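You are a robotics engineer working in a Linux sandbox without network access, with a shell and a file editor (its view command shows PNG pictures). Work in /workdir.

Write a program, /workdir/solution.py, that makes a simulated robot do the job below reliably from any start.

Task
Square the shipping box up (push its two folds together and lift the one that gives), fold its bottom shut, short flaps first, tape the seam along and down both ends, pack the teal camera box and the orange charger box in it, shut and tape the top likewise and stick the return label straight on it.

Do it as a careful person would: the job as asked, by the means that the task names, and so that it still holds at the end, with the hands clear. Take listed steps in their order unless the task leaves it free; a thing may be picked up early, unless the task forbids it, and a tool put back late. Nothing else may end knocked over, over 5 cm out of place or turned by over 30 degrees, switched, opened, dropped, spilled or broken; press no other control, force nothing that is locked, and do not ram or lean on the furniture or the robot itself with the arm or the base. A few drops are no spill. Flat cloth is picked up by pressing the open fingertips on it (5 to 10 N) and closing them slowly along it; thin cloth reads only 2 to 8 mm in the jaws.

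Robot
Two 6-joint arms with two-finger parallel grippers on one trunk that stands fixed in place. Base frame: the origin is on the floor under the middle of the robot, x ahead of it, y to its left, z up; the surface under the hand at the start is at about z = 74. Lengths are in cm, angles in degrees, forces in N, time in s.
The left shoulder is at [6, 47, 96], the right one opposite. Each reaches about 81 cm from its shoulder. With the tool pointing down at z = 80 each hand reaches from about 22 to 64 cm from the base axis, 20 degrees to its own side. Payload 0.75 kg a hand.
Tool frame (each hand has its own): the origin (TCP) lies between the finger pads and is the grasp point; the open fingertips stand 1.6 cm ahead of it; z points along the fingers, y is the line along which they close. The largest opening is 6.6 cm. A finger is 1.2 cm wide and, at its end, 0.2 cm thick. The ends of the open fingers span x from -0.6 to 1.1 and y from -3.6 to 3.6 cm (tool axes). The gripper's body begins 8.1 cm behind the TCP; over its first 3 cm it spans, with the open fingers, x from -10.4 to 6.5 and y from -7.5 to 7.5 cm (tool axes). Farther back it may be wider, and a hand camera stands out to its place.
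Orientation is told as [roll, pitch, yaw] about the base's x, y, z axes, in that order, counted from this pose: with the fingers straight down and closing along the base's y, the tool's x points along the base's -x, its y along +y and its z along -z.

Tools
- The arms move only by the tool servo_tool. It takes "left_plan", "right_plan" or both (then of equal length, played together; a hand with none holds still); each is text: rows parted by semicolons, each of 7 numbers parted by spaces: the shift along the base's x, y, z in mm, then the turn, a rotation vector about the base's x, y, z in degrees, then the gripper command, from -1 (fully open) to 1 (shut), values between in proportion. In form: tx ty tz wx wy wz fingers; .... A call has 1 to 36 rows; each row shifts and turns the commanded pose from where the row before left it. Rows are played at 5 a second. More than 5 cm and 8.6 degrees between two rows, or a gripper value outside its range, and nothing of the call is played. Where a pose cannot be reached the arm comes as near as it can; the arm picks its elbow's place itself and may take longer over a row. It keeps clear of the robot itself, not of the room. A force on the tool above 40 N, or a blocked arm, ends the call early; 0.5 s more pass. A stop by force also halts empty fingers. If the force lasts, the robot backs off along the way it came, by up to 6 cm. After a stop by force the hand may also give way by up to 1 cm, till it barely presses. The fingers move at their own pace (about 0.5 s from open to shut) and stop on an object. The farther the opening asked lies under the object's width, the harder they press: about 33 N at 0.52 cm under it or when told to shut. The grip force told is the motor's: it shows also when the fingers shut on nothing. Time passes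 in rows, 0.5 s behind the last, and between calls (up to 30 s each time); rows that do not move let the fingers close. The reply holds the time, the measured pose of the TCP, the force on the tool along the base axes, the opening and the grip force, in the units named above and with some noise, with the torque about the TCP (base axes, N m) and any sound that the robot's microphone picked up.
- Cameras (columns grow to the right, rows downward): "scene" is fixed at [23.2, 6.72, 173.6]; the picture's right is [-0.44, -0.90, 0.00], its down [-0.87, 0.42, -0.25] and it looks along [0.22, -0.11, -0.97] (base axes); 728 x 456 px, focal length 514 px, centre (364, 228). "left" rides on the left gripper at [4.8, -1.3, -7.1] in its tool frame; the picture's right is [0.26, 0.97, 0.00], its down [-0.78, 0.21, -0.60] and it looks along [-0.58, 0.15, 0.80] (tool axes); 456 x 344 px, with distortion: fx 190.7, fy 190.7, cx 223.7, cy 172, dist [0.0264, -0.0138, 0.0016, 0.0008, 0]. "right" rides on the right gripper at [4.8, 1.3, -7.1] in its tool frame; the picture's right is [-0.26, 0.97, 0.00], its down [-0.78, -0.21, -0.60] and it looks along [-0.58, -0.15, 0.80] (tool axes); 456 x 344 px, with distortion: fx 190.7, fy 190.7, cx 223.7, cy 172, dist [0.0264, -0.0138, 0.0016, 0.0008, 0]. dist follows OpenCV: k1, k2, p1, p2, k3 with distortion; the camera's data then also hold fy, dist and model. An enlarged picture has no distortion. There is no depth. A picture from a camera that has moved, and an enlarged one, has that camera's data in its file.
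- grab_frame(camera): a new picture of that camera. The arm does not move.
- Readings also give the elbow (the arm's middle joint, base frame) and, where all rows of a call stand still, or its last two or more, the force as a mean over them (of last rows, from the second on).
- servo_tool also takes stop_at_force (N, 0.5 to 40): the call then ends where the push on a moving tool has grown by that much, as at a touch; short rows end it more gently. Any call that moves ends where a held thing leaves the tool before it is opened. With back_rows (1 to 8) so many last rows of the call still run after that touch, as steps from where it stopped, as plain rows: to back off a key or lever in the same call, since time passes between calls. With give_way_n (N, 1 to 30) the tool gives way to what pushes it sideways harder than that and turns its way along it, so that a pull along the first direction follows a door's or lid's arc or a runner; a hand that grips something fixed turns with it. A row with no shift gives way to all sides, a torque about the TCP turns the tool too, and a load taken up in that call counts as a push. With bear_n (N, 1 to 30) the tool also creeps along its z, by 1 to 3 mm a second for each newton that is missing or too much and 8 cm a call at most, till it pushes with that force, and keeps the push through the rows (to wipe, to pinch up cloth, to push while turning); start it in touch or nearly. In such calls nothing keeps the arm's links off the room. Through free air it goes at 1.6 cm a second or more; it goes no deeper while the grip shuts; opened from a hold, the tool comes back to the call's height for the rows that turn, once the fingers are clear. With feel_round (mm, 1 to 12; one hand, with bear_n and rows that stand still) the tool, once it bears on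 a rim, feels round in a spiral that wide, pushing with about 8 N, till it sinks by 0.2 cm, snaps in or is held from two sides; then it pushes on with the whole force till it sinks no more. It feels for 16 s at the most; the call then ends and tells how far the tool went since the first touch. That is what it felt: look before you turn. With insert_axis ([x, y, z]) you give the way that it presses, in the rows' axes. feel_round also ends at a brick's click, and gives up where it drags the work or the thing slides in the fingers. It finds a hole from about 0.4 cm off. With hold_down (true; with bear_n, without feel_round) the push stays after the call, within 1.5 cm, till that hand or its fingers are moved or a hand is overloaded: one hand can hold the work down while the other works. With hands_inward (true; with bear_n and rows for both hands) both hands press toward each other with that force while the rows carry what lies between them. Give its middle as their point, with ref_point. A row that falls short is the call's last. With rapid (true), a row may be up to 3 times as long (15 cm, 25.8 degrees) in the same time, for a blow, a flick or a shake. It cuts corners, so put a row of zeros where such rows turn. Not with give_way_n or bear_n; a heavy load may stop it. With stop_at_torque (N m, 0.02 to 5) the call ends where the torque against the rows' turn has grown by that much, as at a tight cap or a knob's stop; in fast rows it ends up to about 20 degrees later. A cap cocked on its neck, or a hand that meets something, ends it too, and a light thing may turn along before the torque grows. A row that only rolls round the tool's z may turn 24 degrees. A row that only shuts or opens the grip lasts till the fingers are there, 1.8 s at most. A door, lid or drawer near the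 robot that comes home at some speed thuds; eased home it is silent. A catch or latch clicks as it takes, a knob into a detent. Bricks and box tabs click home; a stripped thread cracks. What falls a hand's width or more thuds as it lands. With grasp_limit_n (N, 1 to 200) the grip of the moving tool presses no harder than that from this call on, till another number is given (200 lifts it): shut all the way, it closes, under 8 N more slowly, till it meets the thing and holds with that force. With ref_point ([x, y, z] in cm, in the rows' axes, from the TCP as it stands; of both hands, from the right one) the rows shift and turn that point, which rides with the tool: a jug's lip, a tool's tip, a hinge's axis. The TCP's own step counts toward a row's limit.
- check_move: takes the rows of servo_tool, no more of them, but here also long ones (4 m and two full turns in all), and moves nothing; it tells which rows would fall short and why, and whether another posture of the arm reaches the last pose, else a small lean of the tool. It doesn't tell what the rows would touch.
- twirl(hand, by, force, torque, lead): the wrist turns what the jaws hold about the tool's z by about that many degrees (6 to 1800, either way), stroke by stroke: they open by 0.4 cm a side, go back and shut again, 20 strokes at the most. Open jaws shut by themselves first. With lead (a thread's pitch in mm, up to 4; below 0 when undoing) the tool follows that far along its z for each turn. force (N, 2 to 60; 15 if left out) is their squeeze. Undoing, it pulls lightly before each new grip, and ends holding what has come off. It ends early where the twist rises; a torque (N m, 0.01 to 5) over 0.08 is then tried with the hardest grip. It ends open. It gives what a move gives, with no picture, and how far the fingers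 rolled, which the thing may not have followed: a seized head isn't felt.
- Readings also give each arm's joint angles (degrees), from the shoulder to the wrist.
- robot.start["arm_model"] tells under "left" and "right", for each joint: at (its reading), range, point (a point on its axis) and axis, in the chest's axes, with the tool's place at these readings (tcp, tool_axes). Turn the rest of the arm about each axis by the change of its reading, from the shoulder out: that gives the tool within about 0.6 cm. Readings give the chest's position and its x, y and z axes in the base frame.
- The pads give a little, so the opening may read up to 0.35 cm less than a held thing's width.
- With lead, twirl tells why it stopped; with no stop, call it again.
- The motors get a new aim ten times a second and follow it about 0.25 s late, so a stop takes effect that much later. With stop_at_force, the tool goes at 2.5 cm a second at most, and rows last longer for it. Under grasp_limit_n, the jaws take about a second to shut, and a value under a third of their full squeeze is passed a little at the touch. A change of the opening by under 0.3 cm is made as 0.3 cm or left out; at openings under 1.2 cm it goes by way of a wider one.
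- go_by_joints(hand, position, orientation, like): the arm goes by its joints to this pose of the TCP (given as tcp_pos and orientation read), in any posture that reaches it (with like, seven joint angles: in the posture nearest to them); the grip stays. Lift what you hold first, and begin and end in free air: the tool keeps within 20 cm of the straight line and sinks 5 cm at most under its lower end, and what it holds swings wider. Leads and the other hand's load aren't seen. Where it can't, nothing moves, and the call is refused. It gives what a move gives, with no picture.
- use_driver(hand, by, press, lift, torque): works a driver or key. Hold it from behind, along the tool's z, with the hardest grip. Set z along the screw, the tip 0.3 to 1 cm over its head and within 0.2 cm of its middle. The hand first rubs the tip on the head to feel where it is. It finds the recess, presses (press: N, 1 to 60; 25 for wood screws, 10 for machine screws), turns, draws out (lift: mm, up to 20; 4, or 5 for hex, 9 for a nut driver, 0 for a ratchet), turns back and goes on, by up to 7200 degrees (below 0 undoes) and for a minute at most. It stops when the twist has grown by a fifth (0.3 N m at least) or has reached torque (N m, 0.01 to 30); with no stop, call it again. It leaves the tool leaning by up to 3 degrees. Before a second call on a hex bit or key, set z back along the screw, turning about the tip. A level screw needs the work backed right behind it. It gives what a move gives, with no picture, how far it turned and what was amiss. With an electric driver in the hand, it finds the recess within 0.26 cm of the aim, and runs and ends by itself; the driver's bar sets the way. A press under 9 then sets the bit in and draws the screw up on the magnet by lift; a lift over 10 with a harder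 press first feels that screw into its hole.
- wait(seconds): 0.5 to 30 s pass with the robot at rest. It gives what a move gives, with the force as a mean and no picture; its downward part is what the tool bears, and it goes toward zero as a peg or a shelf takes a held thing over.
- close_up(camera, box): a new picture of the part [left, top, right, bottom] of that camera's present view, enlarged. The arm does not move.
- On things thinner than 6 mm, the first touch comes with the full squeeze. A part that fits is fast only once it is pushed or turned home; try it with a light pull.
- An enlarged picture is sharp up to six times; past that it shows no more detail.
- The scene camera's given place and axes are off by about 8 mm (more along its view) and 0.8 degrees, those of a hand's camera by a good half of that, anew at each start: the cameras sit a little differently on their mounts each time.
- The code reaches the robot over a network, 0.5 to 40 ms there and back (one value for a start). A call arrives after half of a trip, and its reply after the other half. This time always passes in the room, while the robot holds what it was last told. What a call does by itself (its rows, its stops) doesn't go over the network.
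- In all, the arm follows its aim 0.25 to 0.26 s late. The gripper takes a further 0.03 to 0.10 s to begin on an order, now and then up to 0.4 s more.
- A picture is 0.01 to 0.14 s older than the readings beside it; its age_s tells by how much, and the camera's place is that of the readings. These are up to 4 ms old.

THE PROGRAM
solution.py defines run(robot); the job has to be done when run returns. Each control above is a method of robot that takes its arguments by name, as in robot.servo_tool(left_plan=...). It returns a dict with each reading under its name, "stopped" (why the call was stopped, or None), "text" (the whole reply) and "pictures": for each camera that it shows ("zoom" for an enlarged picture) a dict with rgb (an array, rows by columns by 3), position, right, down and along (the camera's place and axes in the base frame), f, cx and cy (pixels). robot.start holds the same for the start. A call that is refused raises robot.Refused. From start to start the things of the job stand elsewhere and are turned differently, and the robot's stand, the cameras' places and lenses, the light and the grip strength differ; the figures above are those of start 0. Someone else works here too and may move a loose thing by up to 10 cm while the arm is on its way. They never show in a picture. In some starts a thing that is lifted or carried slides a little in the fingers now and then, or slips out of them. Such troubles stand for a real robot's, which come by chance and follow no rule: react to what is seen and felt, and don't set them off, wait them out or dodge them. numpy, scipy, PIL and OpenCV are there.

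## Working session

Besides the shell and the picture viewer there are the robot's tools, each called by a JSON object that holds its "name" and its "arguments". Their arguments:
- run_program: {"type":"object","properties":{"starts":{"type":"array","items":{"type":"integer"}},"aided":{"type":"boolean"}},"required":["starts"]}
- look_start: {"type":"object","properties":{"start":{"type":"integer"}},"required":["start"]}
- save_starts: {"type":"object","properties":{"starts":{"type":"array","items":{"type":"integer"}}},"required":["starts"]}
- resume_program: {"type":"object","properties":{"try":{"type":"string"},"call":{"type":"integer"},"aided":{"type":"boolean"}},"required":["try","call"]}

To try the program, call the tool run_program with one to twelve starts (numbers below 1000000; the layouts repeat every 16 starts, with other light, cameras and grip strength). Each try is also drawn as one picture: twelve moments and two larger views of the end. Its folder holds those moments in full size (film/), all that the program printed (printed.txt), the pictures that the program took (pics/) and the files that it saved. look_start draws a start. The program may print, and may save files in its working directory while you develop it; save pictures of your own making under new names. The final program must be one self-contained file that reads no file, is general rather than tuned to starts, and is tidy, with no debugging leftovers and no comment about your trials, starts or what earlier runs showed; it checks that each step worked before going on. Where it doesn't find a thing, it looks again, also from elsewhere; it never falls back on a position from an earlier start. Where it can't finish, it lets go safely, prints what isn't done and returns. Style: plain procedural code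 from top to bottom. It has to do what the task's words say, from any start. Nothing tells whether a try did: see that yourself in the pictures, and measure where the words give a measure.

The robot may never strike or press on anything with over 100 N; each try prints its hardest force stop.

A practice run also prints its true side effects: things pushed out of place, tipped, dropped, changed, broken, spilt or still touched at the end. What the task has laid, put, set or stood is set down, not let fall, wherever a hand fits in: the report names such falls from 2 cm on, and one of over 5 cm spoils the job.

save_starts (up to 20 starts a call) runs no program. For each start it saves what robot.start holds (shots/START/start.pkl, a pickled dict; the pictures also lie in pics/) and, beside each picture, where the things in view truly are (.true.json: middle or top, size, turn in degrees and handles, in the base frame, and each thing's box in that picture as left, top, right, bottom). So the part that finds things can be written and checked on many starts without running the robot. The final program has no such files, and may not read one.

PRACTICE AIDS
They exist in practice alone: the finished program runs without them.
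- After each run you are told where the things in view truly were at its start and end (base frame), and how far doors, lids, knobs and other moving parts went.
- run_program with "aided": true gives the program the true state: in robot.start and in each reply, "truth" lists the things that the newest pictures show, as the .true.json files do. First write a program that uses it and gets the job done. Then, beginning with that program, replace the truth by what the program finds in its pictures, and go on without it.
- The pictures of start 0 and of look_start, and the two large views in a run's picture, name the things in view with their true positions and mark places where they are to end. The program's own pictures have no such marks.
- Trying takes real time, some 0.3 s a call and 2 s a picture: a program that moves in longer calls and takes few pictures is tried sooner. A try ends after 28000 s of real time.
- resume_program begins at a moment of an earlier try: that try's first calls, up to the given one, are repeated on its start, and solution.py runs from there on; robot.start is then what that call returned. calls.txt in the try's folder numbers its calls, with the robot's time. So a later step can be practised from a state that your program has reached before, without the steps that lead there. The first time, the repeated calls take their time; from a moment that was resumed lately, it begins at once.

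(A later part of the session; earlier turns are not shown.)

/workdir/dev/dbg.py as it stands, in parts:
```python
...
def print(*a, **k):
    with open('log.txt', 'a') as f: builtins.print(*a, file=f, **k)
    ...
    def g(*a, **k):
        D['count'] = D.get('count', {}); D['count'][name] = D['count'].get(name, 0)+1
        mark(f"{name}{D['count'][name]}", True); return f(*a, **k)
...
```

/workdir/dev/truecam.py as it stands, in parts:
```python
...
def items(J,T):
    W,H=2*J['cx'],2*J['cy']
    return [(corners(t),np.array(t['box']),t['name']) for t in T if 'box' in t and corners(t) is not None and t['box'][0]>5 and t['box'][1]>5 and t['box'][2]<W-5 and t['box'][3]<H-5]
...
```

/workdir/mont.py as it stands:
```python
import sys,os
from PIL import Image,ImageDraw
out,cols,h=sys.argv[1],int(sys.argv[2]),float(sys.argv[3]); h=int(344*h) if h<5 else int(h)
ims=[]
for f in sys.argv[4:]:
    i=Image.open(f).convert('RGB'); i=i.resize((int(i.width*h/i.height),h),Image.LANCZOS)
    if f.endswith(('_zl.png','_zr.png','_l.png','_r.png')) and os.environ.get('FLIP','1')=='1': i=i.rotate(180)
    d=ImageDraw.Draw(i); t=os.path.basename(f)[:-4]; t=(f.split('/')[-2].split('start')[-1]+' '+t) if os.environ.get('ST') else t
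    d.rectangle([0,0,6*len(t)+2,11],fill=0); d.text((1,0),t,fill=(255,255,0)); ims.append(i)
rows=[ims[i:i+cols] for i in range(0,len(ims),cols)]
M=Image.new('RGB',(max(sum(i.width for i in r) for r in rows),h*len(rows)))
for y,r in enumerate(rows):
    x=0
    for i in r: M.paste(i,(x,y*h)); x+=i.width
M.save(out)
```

```bash
cd /workdir; ./l 109 210
```

```text
== 109_start0
MARK survey 0 t=0
[38] saw shipping slsr 42.3 -11.3 90 q=0.26/0.87 w3 f0 0 0 0 | T c=41.5 -11.5 74.2 yaw=-90 tilt=0 wK=178
[38] saw return slsr 54.6 18.0 0 q=0.32/1.00  | T 53.9 17.5 81.5 yaw=-90.0 tilt=0
[38] saw teal slsr 43.7 11.3 64 q=0.35/0.98  | T 43.1 11.0 76.1 yaw=-116.0 tilt=0
[38] saw orange slsr 32.1 23.0 -17 q=0.36/0.89  | T 31.7 22.7 75.7 yaw=161.0 tilt=0
table 74.65 near 23.3 left 47.6 foot 63.6
MARK make_room 38 t=71
[42] saw orange sl 32.0 22.9 -19 q=0.42/1.00  | T 31.7 22.7 75.7 yaw=161.0 tilt=0
[61] saw orange sl 35.8 27.9 91 q=0.41/1.00  | T 35.5 27.7 75.7 yaw=91.0 tilt=0
[65] saw teal sl 43.6 11.4 64 q=0.39/1.00  | T 43.1 11.0 76.1 yaw=-116.0 tilt=0
[82] saw teal sl 43.7 35.4 90 q=0.36/1.00  | T 43.5 35.1 76.1 yaw=-90.0 tilt=0
[88] saw shipping slr 42.2 -10.9 90 q=0.30/0.93 w5 f0 0 0 0 | T c=41.5 -11.5 74.2 yaw=-90 tilt=0 wK=178 wR=2
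MARK loosen_creases 88 t=166
  room 43.0 -3.0 96
[129] saw shipping slr 42.3 -3.9 99 q=0.31/0.92 w5 f0 0 0 0 | T c=41.7 -4.4 74.2 yaw=-81 tilt=0 wK=178
[163] saw shipping slr 42.3 -4.0 99 q=0.21/0.58 w5 f0 0 0 0 | T c=41.9 -4.4 74.2 yaw=-81 tilt=0 wK=178 wL=2
File "solution.py", line 1732, in g
mark(f"{name}{D['count'][name]}", True); return f(*a, **k)
File "solution.py", line 990, in crack_walls
pinch('left', *CARD, 'the flap')
File "solution.py", line 352, in pinch
raise Amiss('the fingers missed ' + what)
<run_path>.Amiss: the fingers missed the flap
MARK crash 197 t=316
real 444
== 109_start3
MARK survey 0 t=0
[38] saw shipping slsr 41.6 -0.4 109 q=0.32/0.96 w3 f0 0 0 0 | T c=41.5 0.0 74.2 yaw=-70 tilt=0 wK=178 wR=2
[38] saw return slsr 61.8 30.3 -22 q=0.46/0.71  | T 61.4 30.5 81.5 yaw=-112.0 tilt=0
[38] saw teal slsr 47.4 26.7 22 q=0.44/0.84  | T 47.2 26.9 76.1 yaw=-158.0 tilt=0
[38] saw orange slsr 33.1 24.4 13 q=0.39/1.00  | T 33.0 24.6 75.7 yaw=14.0 tilt=0
table 74.15 near 27.8 left 22.4 foot 68.1
MARK make_room 38 t=72
[42] saw teal sl 47.3 26.7 22 q=0.43/1.00  | T 47.2 26.9 76.1 yaw=-158.0 tilt=0
[46] saw orange sl 33.0 24.4 15 q=0.44/1.00  | T 33.0 24.6 75.7 yaw=14.0 tilt=0
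[65] saw orange sl 35.8 28.7 88 q=0.44/1.00  | T 35.6 28.7 75.7 yaw=89.0 tilt=0
[71] saw shipping slr 41.6 -0.4 109 q=0.32/0.94 w3 f0 0 0 0 | T c=41.5 0.0 74.2 yaw=-70 tilt=0 wK=178 wR=2
MARK loosen_creases 71 t=146
  room 43.5 -3.0 96
[101] saw shipping slr 44.6 -2.2 93 q=0.24/0.61 w3 f0 0 0 0 | T c=44.6 -1.9 74.2 yaw=-86 tilt=0 wK=178 wL=2
[147] saw shipping slr 44.4 -2.1 93 q=0.28/0.92 w13 f0 0 -87 0 | T c=44.3 -1.8 74.2 yaw=-86 tilt=0 bK=-86 wK=168 wR=12
MARK square_up 147 t=263
[176] saw shipping slr 44.2 3.8 93 q=0.33/0.95 w5 f0 0 -69 0 | T c=43.9 4.1 74.2 yaw=-86 tilt=0 bK=-71 wK=176 wR=4
File "solution.py", line 1748, in job
if not retry: step()
File "solution.py", line 1530, in square_up
expect(75 <= S['box']['wall'] <= 108, 'the box is not square')
File "solution.py", line 1477, in expect
raise Amiss(trouble)
<run_path>.Amiss: the box is not square
MARK crash 176 t=339
real 488
== 109_start4
MARK survey 0 t=0
[38] saw shipping slsr 44.4 -8.9 104 q=0.29/0.90 w3 f0 0 0 0 | T c=43.7 -8.9 74.2 yaw=-76 tilt=0 wK=178
[38] saw return slsr 59.0 17.0 3 q=0.48/1.00  | T 58.2 16.6 81.5 yaw=-87.0 tilt=0
[38] saw teal slsr 44.0 23.4 -24 q=0.42/0.93  | T 43.5 23.1 76.1 yaw=-25.0 tilt=0
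[38] saw orange slsr 37.0 12.3 -86 q=0.47/1.00  | T 36.5 12.0 75.7 yaw=94.0 tilt=0
table 74.05 near 28.4 left 47.9 foot 70.7
MARK make_room 38 t=72
[42] saw teal sl 44.0 23.4 -24 q=0.46/1.00  | T 43.5 23.1 76.1 yaw=-25.0 tilt=0
[61] saw teal sl 36.3 27.9 90 q=0.45/1.00  | T 35.7 27.5 76.1 yaw=-90.0 tilt=0
[65] saw orange sl 37.1 12.3 -86 q=0.47/1.00  | T 36.5 12.0 75.7 yaw=94.0 tilt=0
[82] saw orange sl 44.4 28.2 90 q=0.42/1.00  | T 43.8 27.8 75.7 yaw=90.0 tilt=0
[88] saw shipping slr 44.5 -8.8 104 q=0.32/0.97 w3 f0 0 0 0 | T c=43.7 -8.9 74.2 yaw=-76 tilt=0 wK=178
MARK loosen_creases 88 t=172
  room 43.5 -3.5 96
[121] saw shipping slr 43.4 -4.1 98 q=0.21/0.60 w5 f0 0 0 0 | T c=42.7 -4.2 74.2 yaw=-82 tilt=0 wK=178 wL=2
[171] saw shipping slr 43.1 -4.2 98 q=0.30/0.96 w13 f0 0 -81 0 | T c=42.3 -4.3 74.2 yaw=-82 tilt=0 bK=-81 wK=168 wR=12
MARK square_up 171 t=298
[202] saw shipping slr 43.8 -13.1 98 q=0.20/0.97 w90 f0 0 -81 0 | T c=42.7 -9.6 74.2 yaw=-82 tilt=0 bK=-79 wK=103 wL=77 wR=77
MARK stand_box 202 t=377
  room 39.0 -6.0 90
[220] saw shipping slr 37.9 -6.2 94 q=0.22/0.98 w86 f0 -6 12 0 | T c=28.9 -6.0 87.1 yaw=-86 tilt=90 bF=1 bK=-79 tF=2 wK=94 wL=86 wR=86
  room 42.0 -10.0 160
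[236] saw shipping slr 41.9 -11.2 167 q=0.24/0.94 w86 f0 -6 -81 3 | T c=38.1 -19.1 87.1 yaw=-14 tilt=90 bF=1 bK=-79 tF=1 wK=96 wL=84 wR=84
MARK fold_bottom_short_flaps 236 t=449
[256] MISS shipping slr 40.5 -8.7 199 q=0.14/0.93 w86 f0 96 -81 96 | T c=34.3 -17.0 87.1 yaw=20 tilt=90 bF=1 bK=-79 bL=1 bR=1 wK=122 wL=58 wR=58
[260] MISS shipping slrslr 40.4 -8.8 199 q=0.14/0.93 w86 f0 96 -81 96 | T c=34.3 -17.0 87.1 yaw=20 tilt=90 bF=1 bK=-79 bL=1 bR=1 wK=122 wL=58 wR=58
[268] MISS shipping slrslrslr 40.5 -8.6 200 q=0.16/0.93 w86 f0 96 -81 96 | T c=34.3 -17.0 87.1 yaw=20 tilt=90 bF=1 bK=-79 bL=1 bR=1 wK=122 wL=58 wR=58
if not retry: step()
File "solution.py", line 1547, in fold_bottom_short_flaps
see_box()
File "solution.py", line 859, in see_box
return see(BOX, cameras, free, angles=True)
File "solution.py", line 852, in see
raise Amiss('the %s is not to be seen' % name)
<run_path>.Amiss: the shipping box is not to be seen
MARK crash 268 t=554
real 860
== 109_start7
MARK survey 0 t=0
[37] saw shipping slsr 51.7 -14.2 95 q=0.28/0.81 w3 f0 0 0 0 | T  wK=178
[37] saw return slsr 61.4 14.3 -17 q=0.45/0.88  | T 61.4 13.7 81.5 yaw=-108.0 tilt=0
[37] saw teal slsr 46.7 19.3 39 q=0.42/0.97  | T 46.8 18.8 76.1 yaw=-142.0 tilt=0
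[37] saw orange slsr 34.3 9.4 67 q=0.44/1.00  | T 34.4 9.1 75.7 yaw=-115.0 tilt=0
table 73.95 near 27.8 left 42.5 foot 71.9
MARK make_room 37 t=71
[41] saw teal sl 46.7 19.3 37 q=0.40/1.00  | T 46.8 18.8 76.1 yaw=-142.0 tilt=0
[60] saw teal sl 35.4 27.9 90 q=0.46/1.00  | T 35.6 27.6 76.1 yaw=90.0 tilt=0
[64] saw orange sl 34.3 9.4 64 q=0.41/1.00  | T 34.4 9.1 75.7 yaw=-115.0 tilt=0
[81] saw orange sl 43.5 28.4 92 q=0.41/1.00  | T 43.7 28.0 75.7 yaw=-89.0 tilt=0
[87] saw shipping slr 51.8 -14.2 94 q=0.31/0.95 w3 f0 0 0 0 | T  wK=178
MARK loosen_creases 87 t=174
  room 43.0 -4.5 96
[117] >> left hand out of reach, approached as far as the arm can: row 13 (row 13: the arm can't take that pose from this posture; short by 0.8 cm and 0.0 degr @ drag_flat:947
[129] saw shipping slr 43.4 -4.9 96 q=0.31/0.92 w5 f0 0 0 0 | T  wK=178
[160] saw shipping slr 43.1 -4.7 97 q=0.23/0.55 w5 f0 0 0 0 | T  wK=178 wL=2
[210] saw shipping slr 42.5 -4.7 98 q=0.28/0.96 w12 f0 0 -84 0 | T c=42.2 -5.1 74.2 yaw=-83 tilt=0 bK=-85 wK=169 wR=11
MARK square_up 210 t=352
[229] >> stopped in row 26 (right hand): the arm was blocked; the commanded pose is now the measured one @ push_folds:1029
File "solution.py", line 1732, in g
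mark(f"{name}{D['count'][name]}", True); return f(*a, **k)
File "solution.py", line 1029, in push_folds
move(right=[(*nest(a, side), None, shove(a)) for a in angles], left=[(*stopping(a), None, -shove(a)) for a in angles], step=1.2)
File "solution.py", line 240, in move
raise Amiss(reply['stopped'])
<run_path>.Amiss: stopped in row 26 (right hand): the arm was blocked; the commanded pose is now the measured one
MARK crash 229 t=390
real 576
```

```bash
cd /workdir; cat > t <<'E'
#!/usr/bin/env python3
"""t RUN from to : trace of calls"""
import sys,json,glob,numpy as np
d=sorted(glob.glob(f'/workdir/runs/{sys.argv[1]}*'))[0]; a,b=int(sys.argv[2]),int(sys.argv[3]); hands=sys.argv[4] if len(sys.argv)>4 else 'lr'
f=lambda v,n=1:' '.join(f'{x:.{n}f}' for x in v); last={}
for l in open(d+'/data.jsonl'):
    j=json.loads(l)
    if a<=j['n']<=b:
        r=j['r']; s=f"{j['n']} {j['by'].split('/')[-1][-22:]}"
        for h in ('left','right'):
            if h[0] in hands and (j['goal'][h],j['push'][h],r[h+'_width'])!=last.get(h):
                s+=f" |{h[0].upper()} p={f(j['pose'][h])} e={f(np.array(j['pose'][h])-j['goal'][h][0])} F={f(r[h+'_contact_force'],0)} w={r[h+'_width']}"
            last[h]=(j['goal'][h],j['push'][h],r[h+'_width'])
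        print(s,r.get('heard') or '')
E
chmod +x t; ./t 109_start3 158 171; ./t 109_start7 219 229; ./t 109_start4 182 197; ./t 109_start0 166 188 r
```

```text
158 touch:1025 |L p=43.7 11.5 76.4 e=0.0 -0.0 0.8 F=-6 5 5 w=0.0 |R p=45.8 -28.7 77.9 e=-0.0 -0.1 0.0 F=0 1 3 w=6.6 
159 touch:1025 |L p=43.8 11.4 76.3 e=0.1 -0.1 1.0 F=-7 5 8 w=0.0 
160 touch:1025 |L p=43.9 11.3 76.4 e=0.2 -0.2 1.3 F=-7 4 12 w=0.0 
161 touch:1025 |L p=43.3 11.7 76.4 e=-0.3 0.2 -0.0 F=9 -5 -8 w=0.0 
162 push_folds:1029 |L p=45.7 4.4 78.6 e=1.7 0.7 2.3 F=0 9 15 w=0.0 |R p=48.5 -17.6 91.7 e=3.6 -4.2 1.3 F=-7 -26 11 w=6.61 
163 push_folds:1031 |L p=45.8 4.7 78.5 e=1.8 1.1 2.1 F=-2 10 16 w=0.0 |R p=48.2 -18.2 90.3 e=3.3 -4.8 -0.1 F=3 -19 14 w=6.6 
164 push_folds:1032 |L p=42.9 21.8 90.6 e=-0.2 0.2 0.2 F=8 -3 -4 w=0.0 
165 push_folds:1033 |R p=44.9 -8.1 89.3 e=0.2 0.6 1.1 F=-8 -10 9 w=6.61 
166 push_folds:1034 
167 push_folds:1035 |R p=45.4 -19.8 89.6 e=0.1 -0.0 -0.3 F=13 5 -4 w=6.6 
168 push_folds:1036 |R p=45.8 -23.8 97.8 e=0.2 0.1 -0.2 F=2 1 -6 w=6.6 
169 peer:859 |L p=39.3 23.4 125.3 e=-0.2 0.2 0.6 F=1 -1 -3 w=0.0 
170 peer:859 |L p=35.4 26.0 117.9 e=-0.3 0.2 0.8 F=1 2 -1 w=0.0 
171 peer:859 |R p=37.2 -29.6 114.5 e=0.0 0.0 0.1 F=7 2 4 w=6.6 
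219 touch:1025 |L p=40.6 8.7 76.9 e=-0.1 -0.3 1.0 F=-4 5 6 w=0.0 |R p=45.9 -31.1 78.2 e=-0.1 -0.1 0.6 F=1 0 2 w=6.56 
220 touch:1025 |L p=40.6 8.7 76.7 e=-0.1 -0.3 1.0 F=-5 6 5 w=0.0 
221 touch:1025 |L p=40.7 8.6 76.6 e=-0.1 -0.3 1.1 F=-4 5 5 w=0.0 
222 touch:1025 |L p=40.6 8.6 76.2 e=-0.1 -0.3 1.0 F=-5 5 4 w=0.0 
223 touch:1025 |L p=40.6 8.6 75.9 e=-0.1 -0.3 1.0 F=-5 5 5 w=0.0 
224 touch:1025 |L p=40.7 8.6 75.7 e=-0.1 -0.3 1.1 F=-5 5 5 w=0.0 
225 touch:1025 |L p=40.6 8.6 75.5 e=-0.1 -0.3 1.1 F=-4 4 5 w=0.0 
226 touch:1025 |L p=40.6 8.6 75.3 e=-0.1 -0.3 1.1 F=-4 5 6 w=0.0 
227 touch:1025 |L p=40.7 8.6 75.3 e=-0.0 -0.3 1.4 F=-8 7 10 w=0.0 
228 touch:1025 |L p=40.3 8.9 75.6 e=-0.4 0.0 0.3 F=6 -6 -8 w=0.0 
229 push_folds:1029 |L p=43.8 2.5 77.2 e=2.0 1.4 2.0 F=-2 3 -1 w=0.0 |R p=47.9 -22.3 92.9 e=3.9 -6.4 2.7 F=6 3 2 w=6.6 
182 touch:1025 |L p=41.1 9.1 75.9 e=-0.1 -0.2 0.4 F=-6 6 6 w=0.0 |R p=46.5 -30.5 78.1 e=-0.1 0.1 0.3 F=-0 1 3 w=6.55 
183 touch:1025 |L p=41.1 9.1 75.6 e=-0.1 -0.2 0.3 F=-6 6 6 w=0.0 
184 touch:1025 |L p=41.1 9.1 75.4 e=-0.1 -0.3 0.4 F=-7 6 6 w=0.0 
185 touch:1025 |L p=41.1 9.1 75.4 e=-0.1 -0.3 0.6 F=-10 9 10 w=0.0 
186 touch:1025 |L p=41.2 9.0 75.3 e=-0.0 -0.3 0.8 F=-11 10 13 w=0.0 
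187 touch:1025 |L p=41.0 9.2 75.4 e=-0.2 -0.2 0.0 F=5 -4 -6 w=0.0 
188 push_folds:1029 |L p=43.3 2.2 76.1 e=1.0 0.7 0.7 F=0 8 4 w=0.0 |R p=46.1 -17.2 91.2 e=1.6 -1.9 0.9 F=-7 -18 4 w=6.62 
189 push_folds:1031 |L p=43.2 2.3 75.8 e=0.9 0.8 0.5 F=0 5 5 w=0.0 |R p=45.9 -17.0 90.5 e=1.3 -1.7 0.2 F=0 -8 9 w=6.59 
190 push_folds:1032 |L p=39.8 19.5 89.5 e=-0.1 0.1 0.2 F=9 -4 -5 w=0.0 
191 push_folds:1033 |R p=43.7 -10.4 88.4 e=-0.3 0.4 0.3 F=-8 -8 1 w=6.59 
192 push_folds:1034 |R p=43.7 -10.2 88.3 e=-0.3 0.5 0.2 F=-3 -2 1 w=6.55 
193 push_folds:1035 |R p=45.4 -21.6 90.3 e=-0.1 0.1 0.5 F=9 3 3 w=6.59 
194 push_folds:1036 |R p=46.1 -25.5 98.2 e=0.1 0.3 0.4 F=2 1 -6 w=6.55 
195 peer:859 |L p=41.5 23.8 128.4 e=-0.2 0.1 0.5 F=-1 -1 -7 w=0.0 
196 peer:859 |L p=35.2 25.4 118.0 e=-0.1 -0.2 0.6 F=5 -2 3 w=0.0 
197 peer:859 |R p=36.0 -29.5 114.5 e=-0.1 0.2 0.6 F=8 3 3 w=6.55 
166 ready:980 |R p=34.2 -29.5 94.2 e=0.2 0.1 1.0 F=1 -0 4 w=6.6 
167 bend_back_flap:980 |R p=31.7 -21.8 80.3 e=0.1 0.1 0.9 F=-1 -5 5 w=6.6 
168 touch:980 |R p=31.7 -21.7 80.0 e=0.1 0.2 0.9 F=-3 -6 5 w=6.6 
169 touch:980 |R p=31.7 -21.7 79.8 e=0.1 0.2 0.9 F=-2 -4 6 w=6.6 
170 touch:980 |R p=31.7 -21.7 79.6 e=0.1 0.2 1.0 F=-2 -4 5 w=6.6 
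171 touch:980 |R p=31.7 -21.7 79.3 e=0.1 0.3 0.9 F=-2 -5 6 w=6.6 
172 touch:980 |R p=31.7 -21.7 79.0 e=0.2 0.2 0.9 F=-3 -4 6 w=6.6 
173 touch:980 |R p=31.7 -21.7 78.7 e=0.2 0.2 0.8 F=-2 -4 5 w=6.6 
174 touch:980 |R p=31.7 -21.7 78.5 e=0.2 0.2 0.8 F=-2 -5 5 w=6.6 
175 touch:980 |R p=31.7 -21.7 78.3 e=0.2 0.2 0.9 F=-3 -5 5 w=6.6 
176 touch:980 |R p=31.7 -21.7 78.1 e=0.1 0.3 0.9 F=-4 -7 8 w=6.57 
177 touch:980 |R p=31.7 -21.6 78.1 e=0.1 0.3 1.2 F=-9 -8 18 w=6.54 
178 touch:980 |R p=31.5 -21.7 78.8 e=-0.1 0.2 0.7 F=2 5 -9 w=6.6 
179 bend_back_flap:980 |R p=33.3 -21.3 78.9 e=-0.5 0.3 0.7 F=-11 -8 8 w=6.6 
180 bend_back_flap:980 |R p=34.8 -21.5 79.5 e=-0.4 -0.1 0.4 F=-11 -9 6 w=6.6 
181 bend_back_flap:980 |R p=46.5 -19.5 82.2 e=0.3 0.1 1.1 F=-5 -5 4 w=6.6 
182 bend_back_flap:980 
183 bend_back_flap:980 |R p=34.9 -21.2 85.0 e=0.2 0.2 0.8 F=4 8 -7 w=6.6 
184 crack_walls:983 |R p=34.6 -13.9 78.4 e=0.2 0.1 1.0 F=-5 -6 5 w=0.0 
185 touch:984 |R p=34.7 -13.7 78.3 e=0.3 0.3 1.1 F=-4 -5 4 w=0.0 
186 touch:984 |R p=34.7 -13.7 78.0 e=0.3 0.2 1.1 F=-3 -4 5 w=0.0 
187 touch:984 |R p=34.8 -13.8 77.8 e=0.3 0.2 1.1 F=-3 -4 5 w=0.0 
188 touch:984 |R p=34.8 -13.8 77.6 e=0.3 0.2 1.1 F=-3 -4 5 w=0.0 
```

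View /workdir/runs/109_start7/film.png

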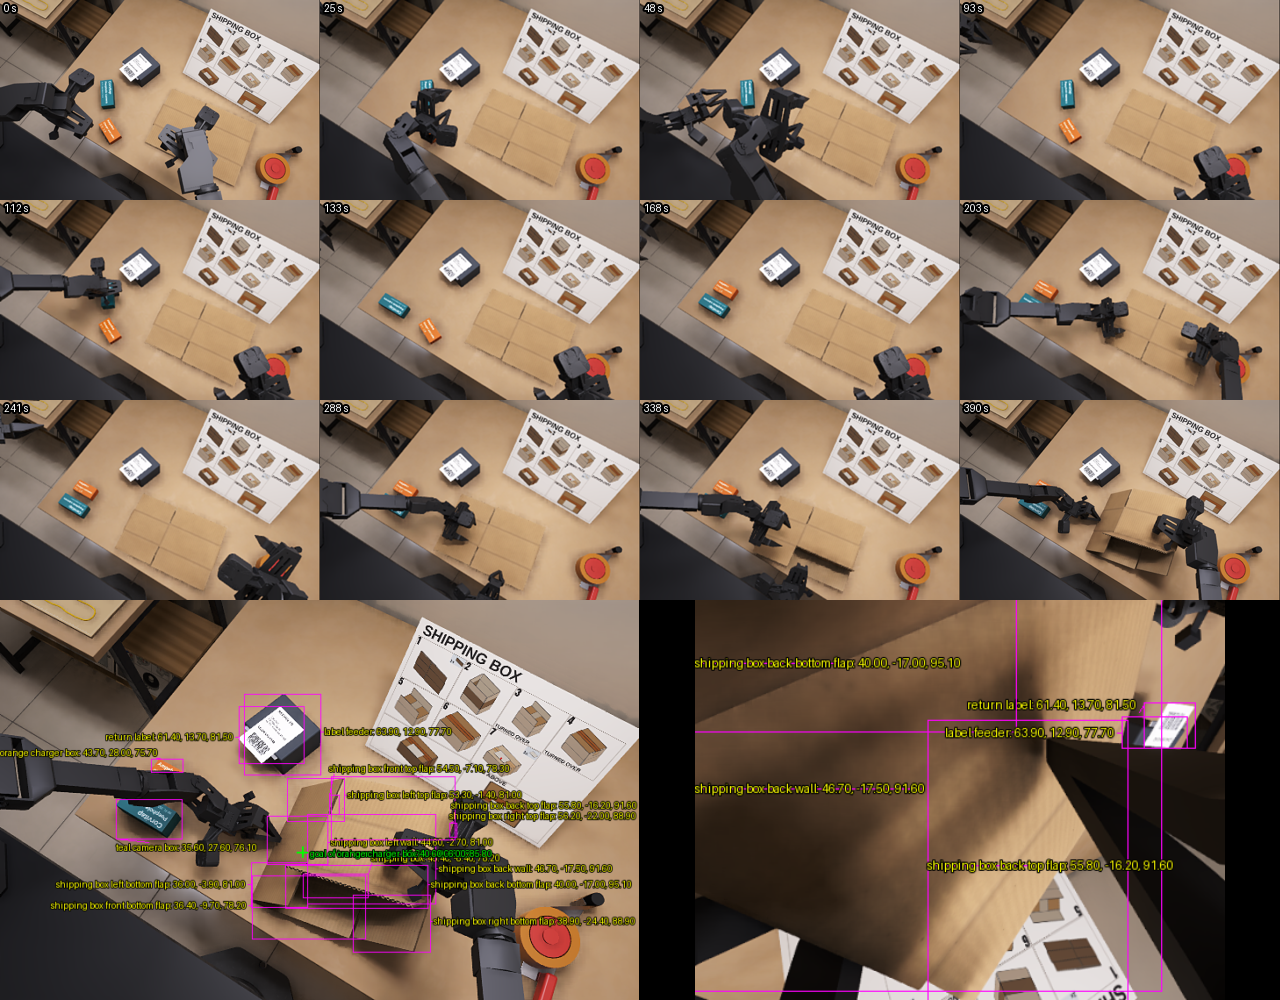

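```bash
cd /workdir; cat > dev/t_e.py <<'E'
import sys,json,glob,numpy as np
np.set_printoptions(precision=1,suppress=True,linewidth=200)
for d in sorted(glob.glob(f'/workdir/runs/{sys.argv[1]}_*')):
    for h in ('left','right'):
        last=None; out=[]
        for l in open(d+'/data.jsonl'):
            j=json.loads(l); g=j['goal'][h]
            if j['name']=='go_by_joints' and j['kw']['hand']==h: out.append(f"J{j['n']}")
            elif g!=last and j['name']=='servo_tool' and (j['by'].split(':')[0].endswith('ready') or 'calib' in j['by'] or 'peer' in j['by']) and j['n']>8:
                e=np.array(j['pose'][h])-g[0]; out.append(f"{e[2]:.1f}"+('*' if g[0][2]<104 else ''))
            last=g
        print(d[-7:],h[0],' '.join(out))
E
python3 dev/t_e.py 109; grep -m3 go_by_joints runs/109_start4/data.jsonl | python3 -c "
import sys,json
for l in sys.stdin:
    j=json.loads(l); h=j['kw']['hand']; print(j['kw']['position'],j['r'][h+'_tcp_pos'],j['r']['text'][:300])"
```

```text
_start0 l 0.6 1.0 0.7* 0.7* 0.6 0.9 0.6 J31 0.4 0.4 0.7 J44 0.9 0.6* 0.7 0.8 0.9 0.9 0.7* 0.7 0.8 1.0 1.0* 0.8 0.9*
_start0 r 1.0 0.9 0.9 0.8 0.9 0.8 0.8 0.5 0.8* 0.8 0.8* 0.9 0.7 1.0*
_start3 l 0.5 0.8 0.7* 0.7* 0.7 0.9 J30 0.4 0.6 0.5 0.7 J48 0.8 0.6* 0.8 0.8 0.8 0.9* 0.8 0.6 J150 0.6* 0.6 0.8
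_start3 r 1.2 1.1 1.3 1.1 1.1 0.9 0.9 1.3 1.2 J74 0.2* 0.2 0.2 0.3* 0.5 0.5 0.2* 0.1 0.2
_start4 l 0.7 1.1 0.8* 0.9* 0.9 1.2 J30 0.4 0.7 0.9 J44 0.6 0.5* 0.6 0.7 0.6 0.8 0.5* 0.7 0.9 0.5 0.9* 0.7 0.5 J174 0.7* 0.5 0.6 0.5 0.7 J238 0.4* 0.3 0.2
_start4 r 1.0 0.7 0.9 0.9 0.7 0.7 0.8 0.7 0.8 0.9* 0.9 0.8 J124 0.8 0.8* 0.9 0.9 0.7* 0.6 0.6 J204 0.8* 0.5 0.2 0.4 0.3 0.2 0.7* 0.2 0.1
_start7 l 0.9 1.1 0.8* 1.0* 0.8 1.6 J30 0.6 0.8 0.7 J43 0.6 0.6* 1.0 0.8 0.6 0.8 0.7* 0.5 0.7 0.6 1.1* 0.7 0.7* 0.6 0.5 J213 0.9*
_start7 r 0.6 0.9 0.8 0.8 0.8 0.7 0.8 0.7 1.0* 0.6 J125 0.2* 0.2 0.2 J163 0.8 0.8* 0.7 0.9 0.6*
[49.710403827747044, 34.70668767058864, 128.22795127193265] [49.79, 34.58, 128.11] clock: 64.0
left_tcp_pos: [49.79, 34.58, 128.11]
left_orientation: [85.5, 3.6, -108.3]
left_contact_force: [1.2, 1.3, 2.2]
left_wrist_torque: [-0.17, -0.24, 0.07]
left_width: 6.59
left_grasp_force: 0.1
left_joint angles: [14.1, -19.1, 0.0, 102.6, -160.6, -11.6, 67.0]
left_elbow: [1.91, 48.01, 126.29
[50.01302167911146, 35.81642180507582, 128.05729063027627] [50.08, 35.77, 127.68] clock: 106.3
left_tcp_pos: [50.08, 35.77, 127.68]
left_orientation: [-62.4, -77.4, 48.6]
left_contact_force: [-0.7, -0.9, 1.1]
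left_wrist_torque: [0.06, -0.31, 0.01]
left_width: 6.59
left_grasp_force: 0.0
left_joint angles: [14.2, -19.1, 0.0, 102.6, 1.1, 12.4, 10.1]
left_elbow: [1.9, 48.0, 126.3]
ri
[50.66684475885348, -40.359149685386306, 131.58053155773808] [50.79, -40.44, 131.12] clock: 224.2
left_tcp_pos: [43.28, -3.5, 77.34]
left_orientation: [-3.9, -41.7, -79.5]
left_contact_force: [1.6, -5.5, 21.5]
left_wrist_torque: [-0.15, -0.54, 0.16]
left_width: 6.59
left_grasp_force: 0.1
left_joint angles: [45.8, 52.5, 0.0, 72.7, 53.6, 31.8, -76.3]
left_elbow: [25.09, 27.3, 109.51]
```

```bash
cd /workdir; ls runs | tr '\n' ' ' | cut -c1-1800; python3 - <<'E'
import json,glob,numpy as np
from scipy.spatial.transform import Rotation as R
for run in ('038','044','050','055','085','090','095','099','105'):
  for d in glob.glob(f'/workdir/runs/{run}_*'):
    try: J=[json.loads(l) for l in open(d+'/data.jsonl')]
    except: continue
    for h in ('left','right'):
        out=[];last=None
        for j in J:
            g=j['aim'][h]
            if j['name']=='go_by_joints' and j['kw']['hand']==h: out.append('J')
            elif g!=last and j['goal'][h][0][2]>100 and j['name']=='servo_tool': out.append('%.1f'%(j['r'][h+'_tcp_pos'][2]-g[0][2]))
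            last=g
        print(run,h[0],'read-aim z:',' '.join(out[:24]))
E
git -C /workdir log 2>/dev/null | head -2; grep -n "by_joints\|def sync" -A3 dev/lib0.py | head -30
```

```text
002_start8 003_start8 004_start8 005_start10 006_start10 007_start10 008_start10 009_start10 010_start10 011_start10 012_start11 013_start11 013_start2 014_start11 015_start5 016_start10 016_start26 017_start26 018_start5 019_start5 020_start11 021_start3 022_start3 023_start3 024_start3 025_start3 026_start3 027_start3 028_start3 029_start3 030_start19 030_start3 031_start3 032_start19 032_start3 033_start3 034_start3 035_start3 036_start3 037_start19 037_start3 038_start3 039_start3 040_start3 041_start3 042_start3 043_start10 043_start2 043_start3 043_start7 044_start3 045_start3 046_start3 047_start3 048_start3 049_start3 050_start3 051_start3 052_start3 053_start3 054_start3 055_start3 056_start3 057_start3 058_start3 059_start3 060_start3 061_start3 062_start3 063_start3 064_start3 065_start3 066_start3 067_start3 068_start3 069_start3 070_start3 071_start3 072_start3 073_start3 074_start3 075_start3 076_start3 077_start3 078_start3 079_start3 080_start3 081_start3 082_start0 082_start1 082_start3 082_start4 082_start6 082_start7 083_start3 084_start3 085_start3 086_start3 087_start3 088_start3 089_start3 090_start3 091_start3 092_start3 093_start3 094_start3 095_start3 096_start3 097_start3 098_start3 099_start3 100_start3 101_start3 102_start3 103_start3 104_start3 105_start3 107_start3 107_start9 108_start0 108_start1 108_start10 108_start12 108_start14 108_start2 108_start4 108_start5 108_start6 108_start7 108_start8 108_start9 109_start0 109_start3 109_start4 109_start7 
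038 l read-aim z: J J J
038 r read-aim z: J J J J J
044 l read-aim z: 
044 r read-aim z: -0.6 J -1.5
050 l read-aim z: -1.4
050 r read-aim z: -0.5 J -0.5 -2.3 -0.7
055 l read-aim z: -1.0 -0.8 -0.6 -1.8 -0.8 -0.9
055 r read-aim z: -0.5 -0.6 -0.5 -0.7 -0.2 -1.0 -1.0 -0.8 -0.9 -0.5 -1.0 -1.6
085 l read-aim z: -0.5 -0.9 -1.0
085 r read-aim z: -0.5 -0.4 -0.6
090 l read-aim z: 
090 r read-aim z: 
095 l read-aim z: 
095 r read-aim z: 
099 l read-aim z: -1.3 -1.6 -0.5 -0.5 -0.9 J -0.6 J -0.8
099 r read-aim z: -0.5 -0.3 J -1.3 -0.4 J -0.2 -0.8 -1.3 -0.6 -2.5 -1.7 -2.8 -3.6 -3.2 -3.2 -1.1 -3.7 -3.6 -3.7 -3.7 -3.0 -0.5 -1.3
105 l read-aim z: -0.8 J -1.0 -0.5 -0.7 J -1.1 -0.6
105 r read-aim z: -0.8 -0.8 -0.3 -0.4 -0.5
185:    return call('go_by_joints', hand=h, position=[float(x) for x in p], orientation=[float(x) for x in torpy(R)], **kw)
186:def sync():
187-    for h in SIDE: jump(h, meas(h)[0]+[0, SIDE[h]*2, 1], rpy(0, 0, 0), joints(h))
```

```bash
cd /workdir; ./t 109_start4 238 250; ls runs/109_start4/film runs/109_start4/p02[2-5]*.png | tr '\n' ' '; python3 mont.py pics/m.png 3 0.63 runs/109_start4/p023[456]_z?.png runs/109_start4/p024*_zs.png runs/109_start4/p025[45]_z?.png
```

```text
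238 swing:1088 |L p=50.5 37.0 128.6 e=1.9 5.5 -0.2 F=0 -1 3 w=0.0 |R p=34.1 -30.0 113.6 e=-0.3 -0.2 0.2 F=3 2 1 w=4.03 
239 swing:1088 |L p=38.0 47.8 113.1 e=-0.0 -0.0 0.3 F=3 -1 -1 w=0.0 
240 swing:1088 |R p=35.2 -29.6 114.1 e=-0.1 -0.3 0.2 F=4 -1 -0 w=4.03 
241 ready:1088 |L p=25.9 -5.0 103.7 e=-0.4 0.0 0.4 F=-4 17 -6 w=0.0 |R p=57.4 -13.2 104.1 e=-0.0 0.0 0.7 F=-18 -8 -6 w=4.03 
243 fold_short_flaps:1090 |L p=29.3 -5.6 100.6 e=0.1 0.0 0.4 F=-5 17 -5 w=0.0 |R p=54.5 -12.6 100.5 e=-0.1 -0.1 0.3 F=8 3 -0 w=0.0 
244 fold_short_flaps:1092 |L p=34.5 -6.1 99.0 e=1.1 0.6 0.0 F=-10 21 -6 w=0.0 |R p=50.0 -10.9 98.3 e=-0.9 0.5 -0.7 F=6 2 -3 w=0.0 
245 fold_short_flaps:1092 |L p=36.2 -7.0 92.8 e=-0.1 0.3 -1.1 F=-4 10 -3 w=0.0 |R p=48.3 -10.7 94.0 e=0.0 -0.3 -0.0 F=-15 -11 -4 w=0.0 
246 fold_short_flaps:1092 |L p=34.0 -6.9 89.0 e=-0.6 -0.2 0.0 F=-11 21 -2 w=0.0 |R p=50.8 -10.9 91.4 e=0.6 -0.3 2.4 F=5 3 16 w=0.0 
247 fold_short_flaps:1094 
248 fold_short_flaps:1095 |L p=34.4 -6.9 104.6 e=-0.1 -0.2 -0.1 F=7 -16 2 w=0.0 |R p=50.0 -11.2 104.6 e=0.1 -0.1 -0.2 F=4 3 -4 w=0.0 
249 peer:859 |L p=36.5 46.0 111.9 e=-0.1 0.3 0.3 F=7 -2 5 w=0.0 
250 peer:859 |L p=34.9 26.0 117.1 e=-0.2 0.2 0.2 F=4 -0 3 w=0.0 
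runs/109_start4/p0220_zr.png runs/109_start4/p0223_zs.png runs/109_start4/p0234_zs.png runs/109_start4/p0235_zl.png runs/109_start4/p0236_zr.png runs/109_start4/p0242_zs.png runs/109_start4/p0254_zs.png runs/109_start4/p0255_zl.png runs/109_start4/p0256_zr.png runs/109_start4/p0258_zs.png runs/109_start4/p0259_zl.png  runs/109_start4/film: 00_0s.png 01_26s.png 02_63s.png 03_102s.png 04_130s.png 05_155s.png 06_200s.png 07_237s.png 08_297s.png 09_365s.png 10_461s.png 11_574s.png 
```

View /workdir/pics/m.png

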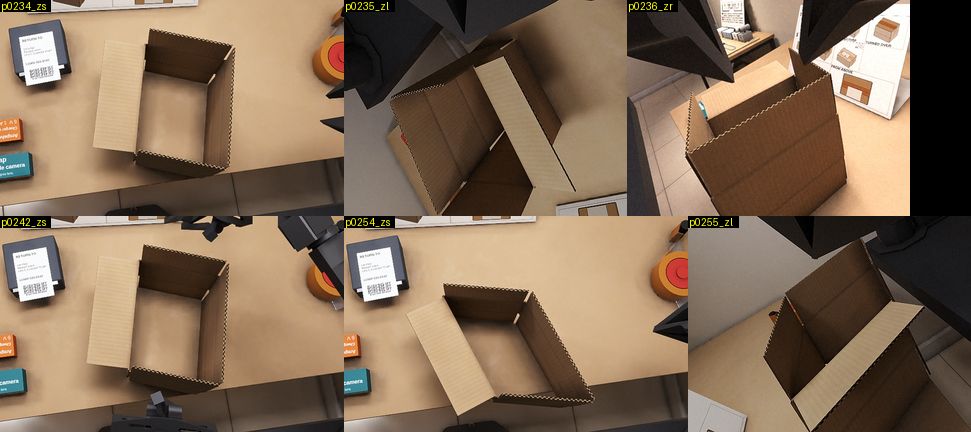

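```bash
cd /workdir; python3 - <<'E'
s=open('t').read()
s=s.replace("        print(s,r.get('heard') or '')","""        T={t['name']:t for t in r.get('truth',[])}; ab={'left':'L','right':'R','front':'F','back':'K','wall':'w','top':'t','bottom':'b','flap':''}
        t=T.get('shipping box'); x=(f"{f(t['centre'])} y{t['yaw']:.0f} t{t['tilt']} " if t else '')+' '.join(sorted(''.join(ab[w] for w in n.split()[2:])[::-1]+f"={t['now']:.0f}" for n,t in T.items() if 'now' in t and abs(t['now'])>=1.5 and 'back wall' not in n and 'right wall' not in n))
        if 'red tape gun' in T and 'g' in hands: t=T['red tape gun']; x+=f" G {f(t['centre'])} y{t['yaw']:.0f} t{t['tilt']}"
        print(s,r.get('heard') or '','||'+x if x!=last.get('x') else ''); last['x']=x""")
open('t','w').write(s)
E
./t 109_start4 241 248 x; ./t 109_start4 187 195 x;  ./t 109_start0 176 183 x; ./t 109_start3 112 126 r
```

```text
241 ready:1088  ||38.1 -19.1 87.1 y-14 t90 bK=-79 wL=84
243 fold_short_flaps:1090  ||38.1 -19.0 87.1 y-13 t90 bK=-79 wL=84
244 fold_short_flaps:1092  ||37.2 -18.0 87.1 y24 t90 bK=-79 bL=2 bR=2 wL=55
245 fold_short_flaps:1092  ||34.9 -17.4 87.1 y22 t90 bK=-79 bR=2 wL=55
246 fold_short_flaps:1092  ||34.7 -17.1 87.2 y21 t90 bK=-79 bR=-3 wL=57
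247 fold_short_flaps:1094  ||34.7 -17.0 87.2 y20 t90 bK=-79 bR=-3 wL=58
248 fold_short_flaps:1095  ||34.3 -17.0 87.1 y20 t90 bK=-79 tK=2 wL=58
187 touch:1025  ||42.3 -4.3 74.2 y-82 t0 bK=-81 wL=12
188 push_folds:1029  ||44.2 -11.3 74.7 y-82 t2 bK=-79 wL=100
189 push_folds:1031  ||44.3 -11.3 74.2 y-83 t0 bK=-79 wL=103
190 push_folds:1032  ||43.2 -10.9 74.2 y-82 t0 bK=-79 wL=108
191 push_folds:1033  ||42.8 -9.4 74.2 y-82 t0 bK=-79 wL=124
192 push_folds:1034  ||42.8 -9.4 74.2 y-82 t0 bK=-79 wL=125
193 push_folds:1035  ||42.7 -9.6 74.2 y-82 t0 bK=-79 wL=78
194 push_folds:1036  ||42.7 -9.6 74.2 y-82 t0 bK=-79 wL=77
195 peer:859  
176 touch:980  ||41.9 -4.4 74.2 y-81 t0 wL=2
177 touch:980  
178 touch:980  
179 bend_back_flap:980  ||42.0 -4.3 74.2 y-81 t0 wL=2
180 bend_back_flap:980  ||42.6 -4.1 74.2 y-78 t0 bK=-4 wL=2
181 bend_back_flap:980  ||42.6 -4.1 74.2 y-78 t0 wL=2
182 bend_back_flap:980  
183 bend_back_flap:980  
112 touch:980 |R p=32.1 -18.6 77.7 e=0.0 0.3 0.6 F=-6 -6 13 w=6.54  ||44.5 -1.9 74.2 y-86 t0 wL=2
113 touch:980 |R p=32.1 -18.6 77.8 e=0.0 0.2 0.0 F=3 5 -7 w=6.58  
114 bend_back_flap:980 |R p=33.7 -18.5 78.1 e=-0.6 0.3 0.2 F=-14 -10 14 w=6.59  
115 bend_back_flap:980 |R p=34.9 -18.7 78.3 e=-0.8 0.0 -0.4 F=-14 -9 4 w=6.6  ||45.0 -1.6 74.2 y-84 t0 wL=2
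116 bend_back_flap:980 |R p=46.8 -17.2 81.5 e=-0.1 1.0 0.8 F=-6 -3 8 w=6.56  ||45.0 -1.6 74.2 y-84 t0 bK=-150 wL=2
117 bend_back_flap:980 |R p=46.8 -17.2 81.5 e=-0.0 1.0 0.8 F=-5 -0 7 w=6.57  ||45.0 -1.6 74.2 y-84 t0 bK=-151 wL=2
118 bend_back_flap:980 |R p=35.2 -18.7 83.8 e=-0.0 -0.0 -0.0 F=4 6 -7 w=6.6  ||45.0 -1.6 74.2 y-84 t0 bK=-86 wL=2
119 crack_walls:983 |R p=36.0 -11.1 77.3 e=0.2 0.1 0.4 F=-4 -5 5 w=0.0  
120 touch:984 |R p=36.0 -11.1 77.1 e=0.2 0.2 0.4 F=-4 -5 5 w=0.0  
121 touch:984 |R p=36.0 -11.0 76.9 e=0.2 0.3 0.4 F=-3 -5 5 w=0.0  
122 touch:984 |R p=36.1 -11.1 76.5 e=0.3 0.1 0.4 F=-3 -6 5 w=0.0  
123 touch:984 |R p=36.0 -11.2 76.3 e=0.3 0.1 0.4 F=-2 -5 5 w=0.0  
124 touch:984 |R p=36.1 -11.1 76.1 e=0.3 0.2 0.4 F=-4 -5 6 w=0.0  
125 touch:984 |R p=36.0 -11.1 75.8 e=0.3 0.2 0.4 F=-3 -5 6 w=0.0  
126 touch:984 |R p=36.1 -11.0 75.8 e=0.3 0.2 0.6 F=-5 -5 9 w=0.0  
```

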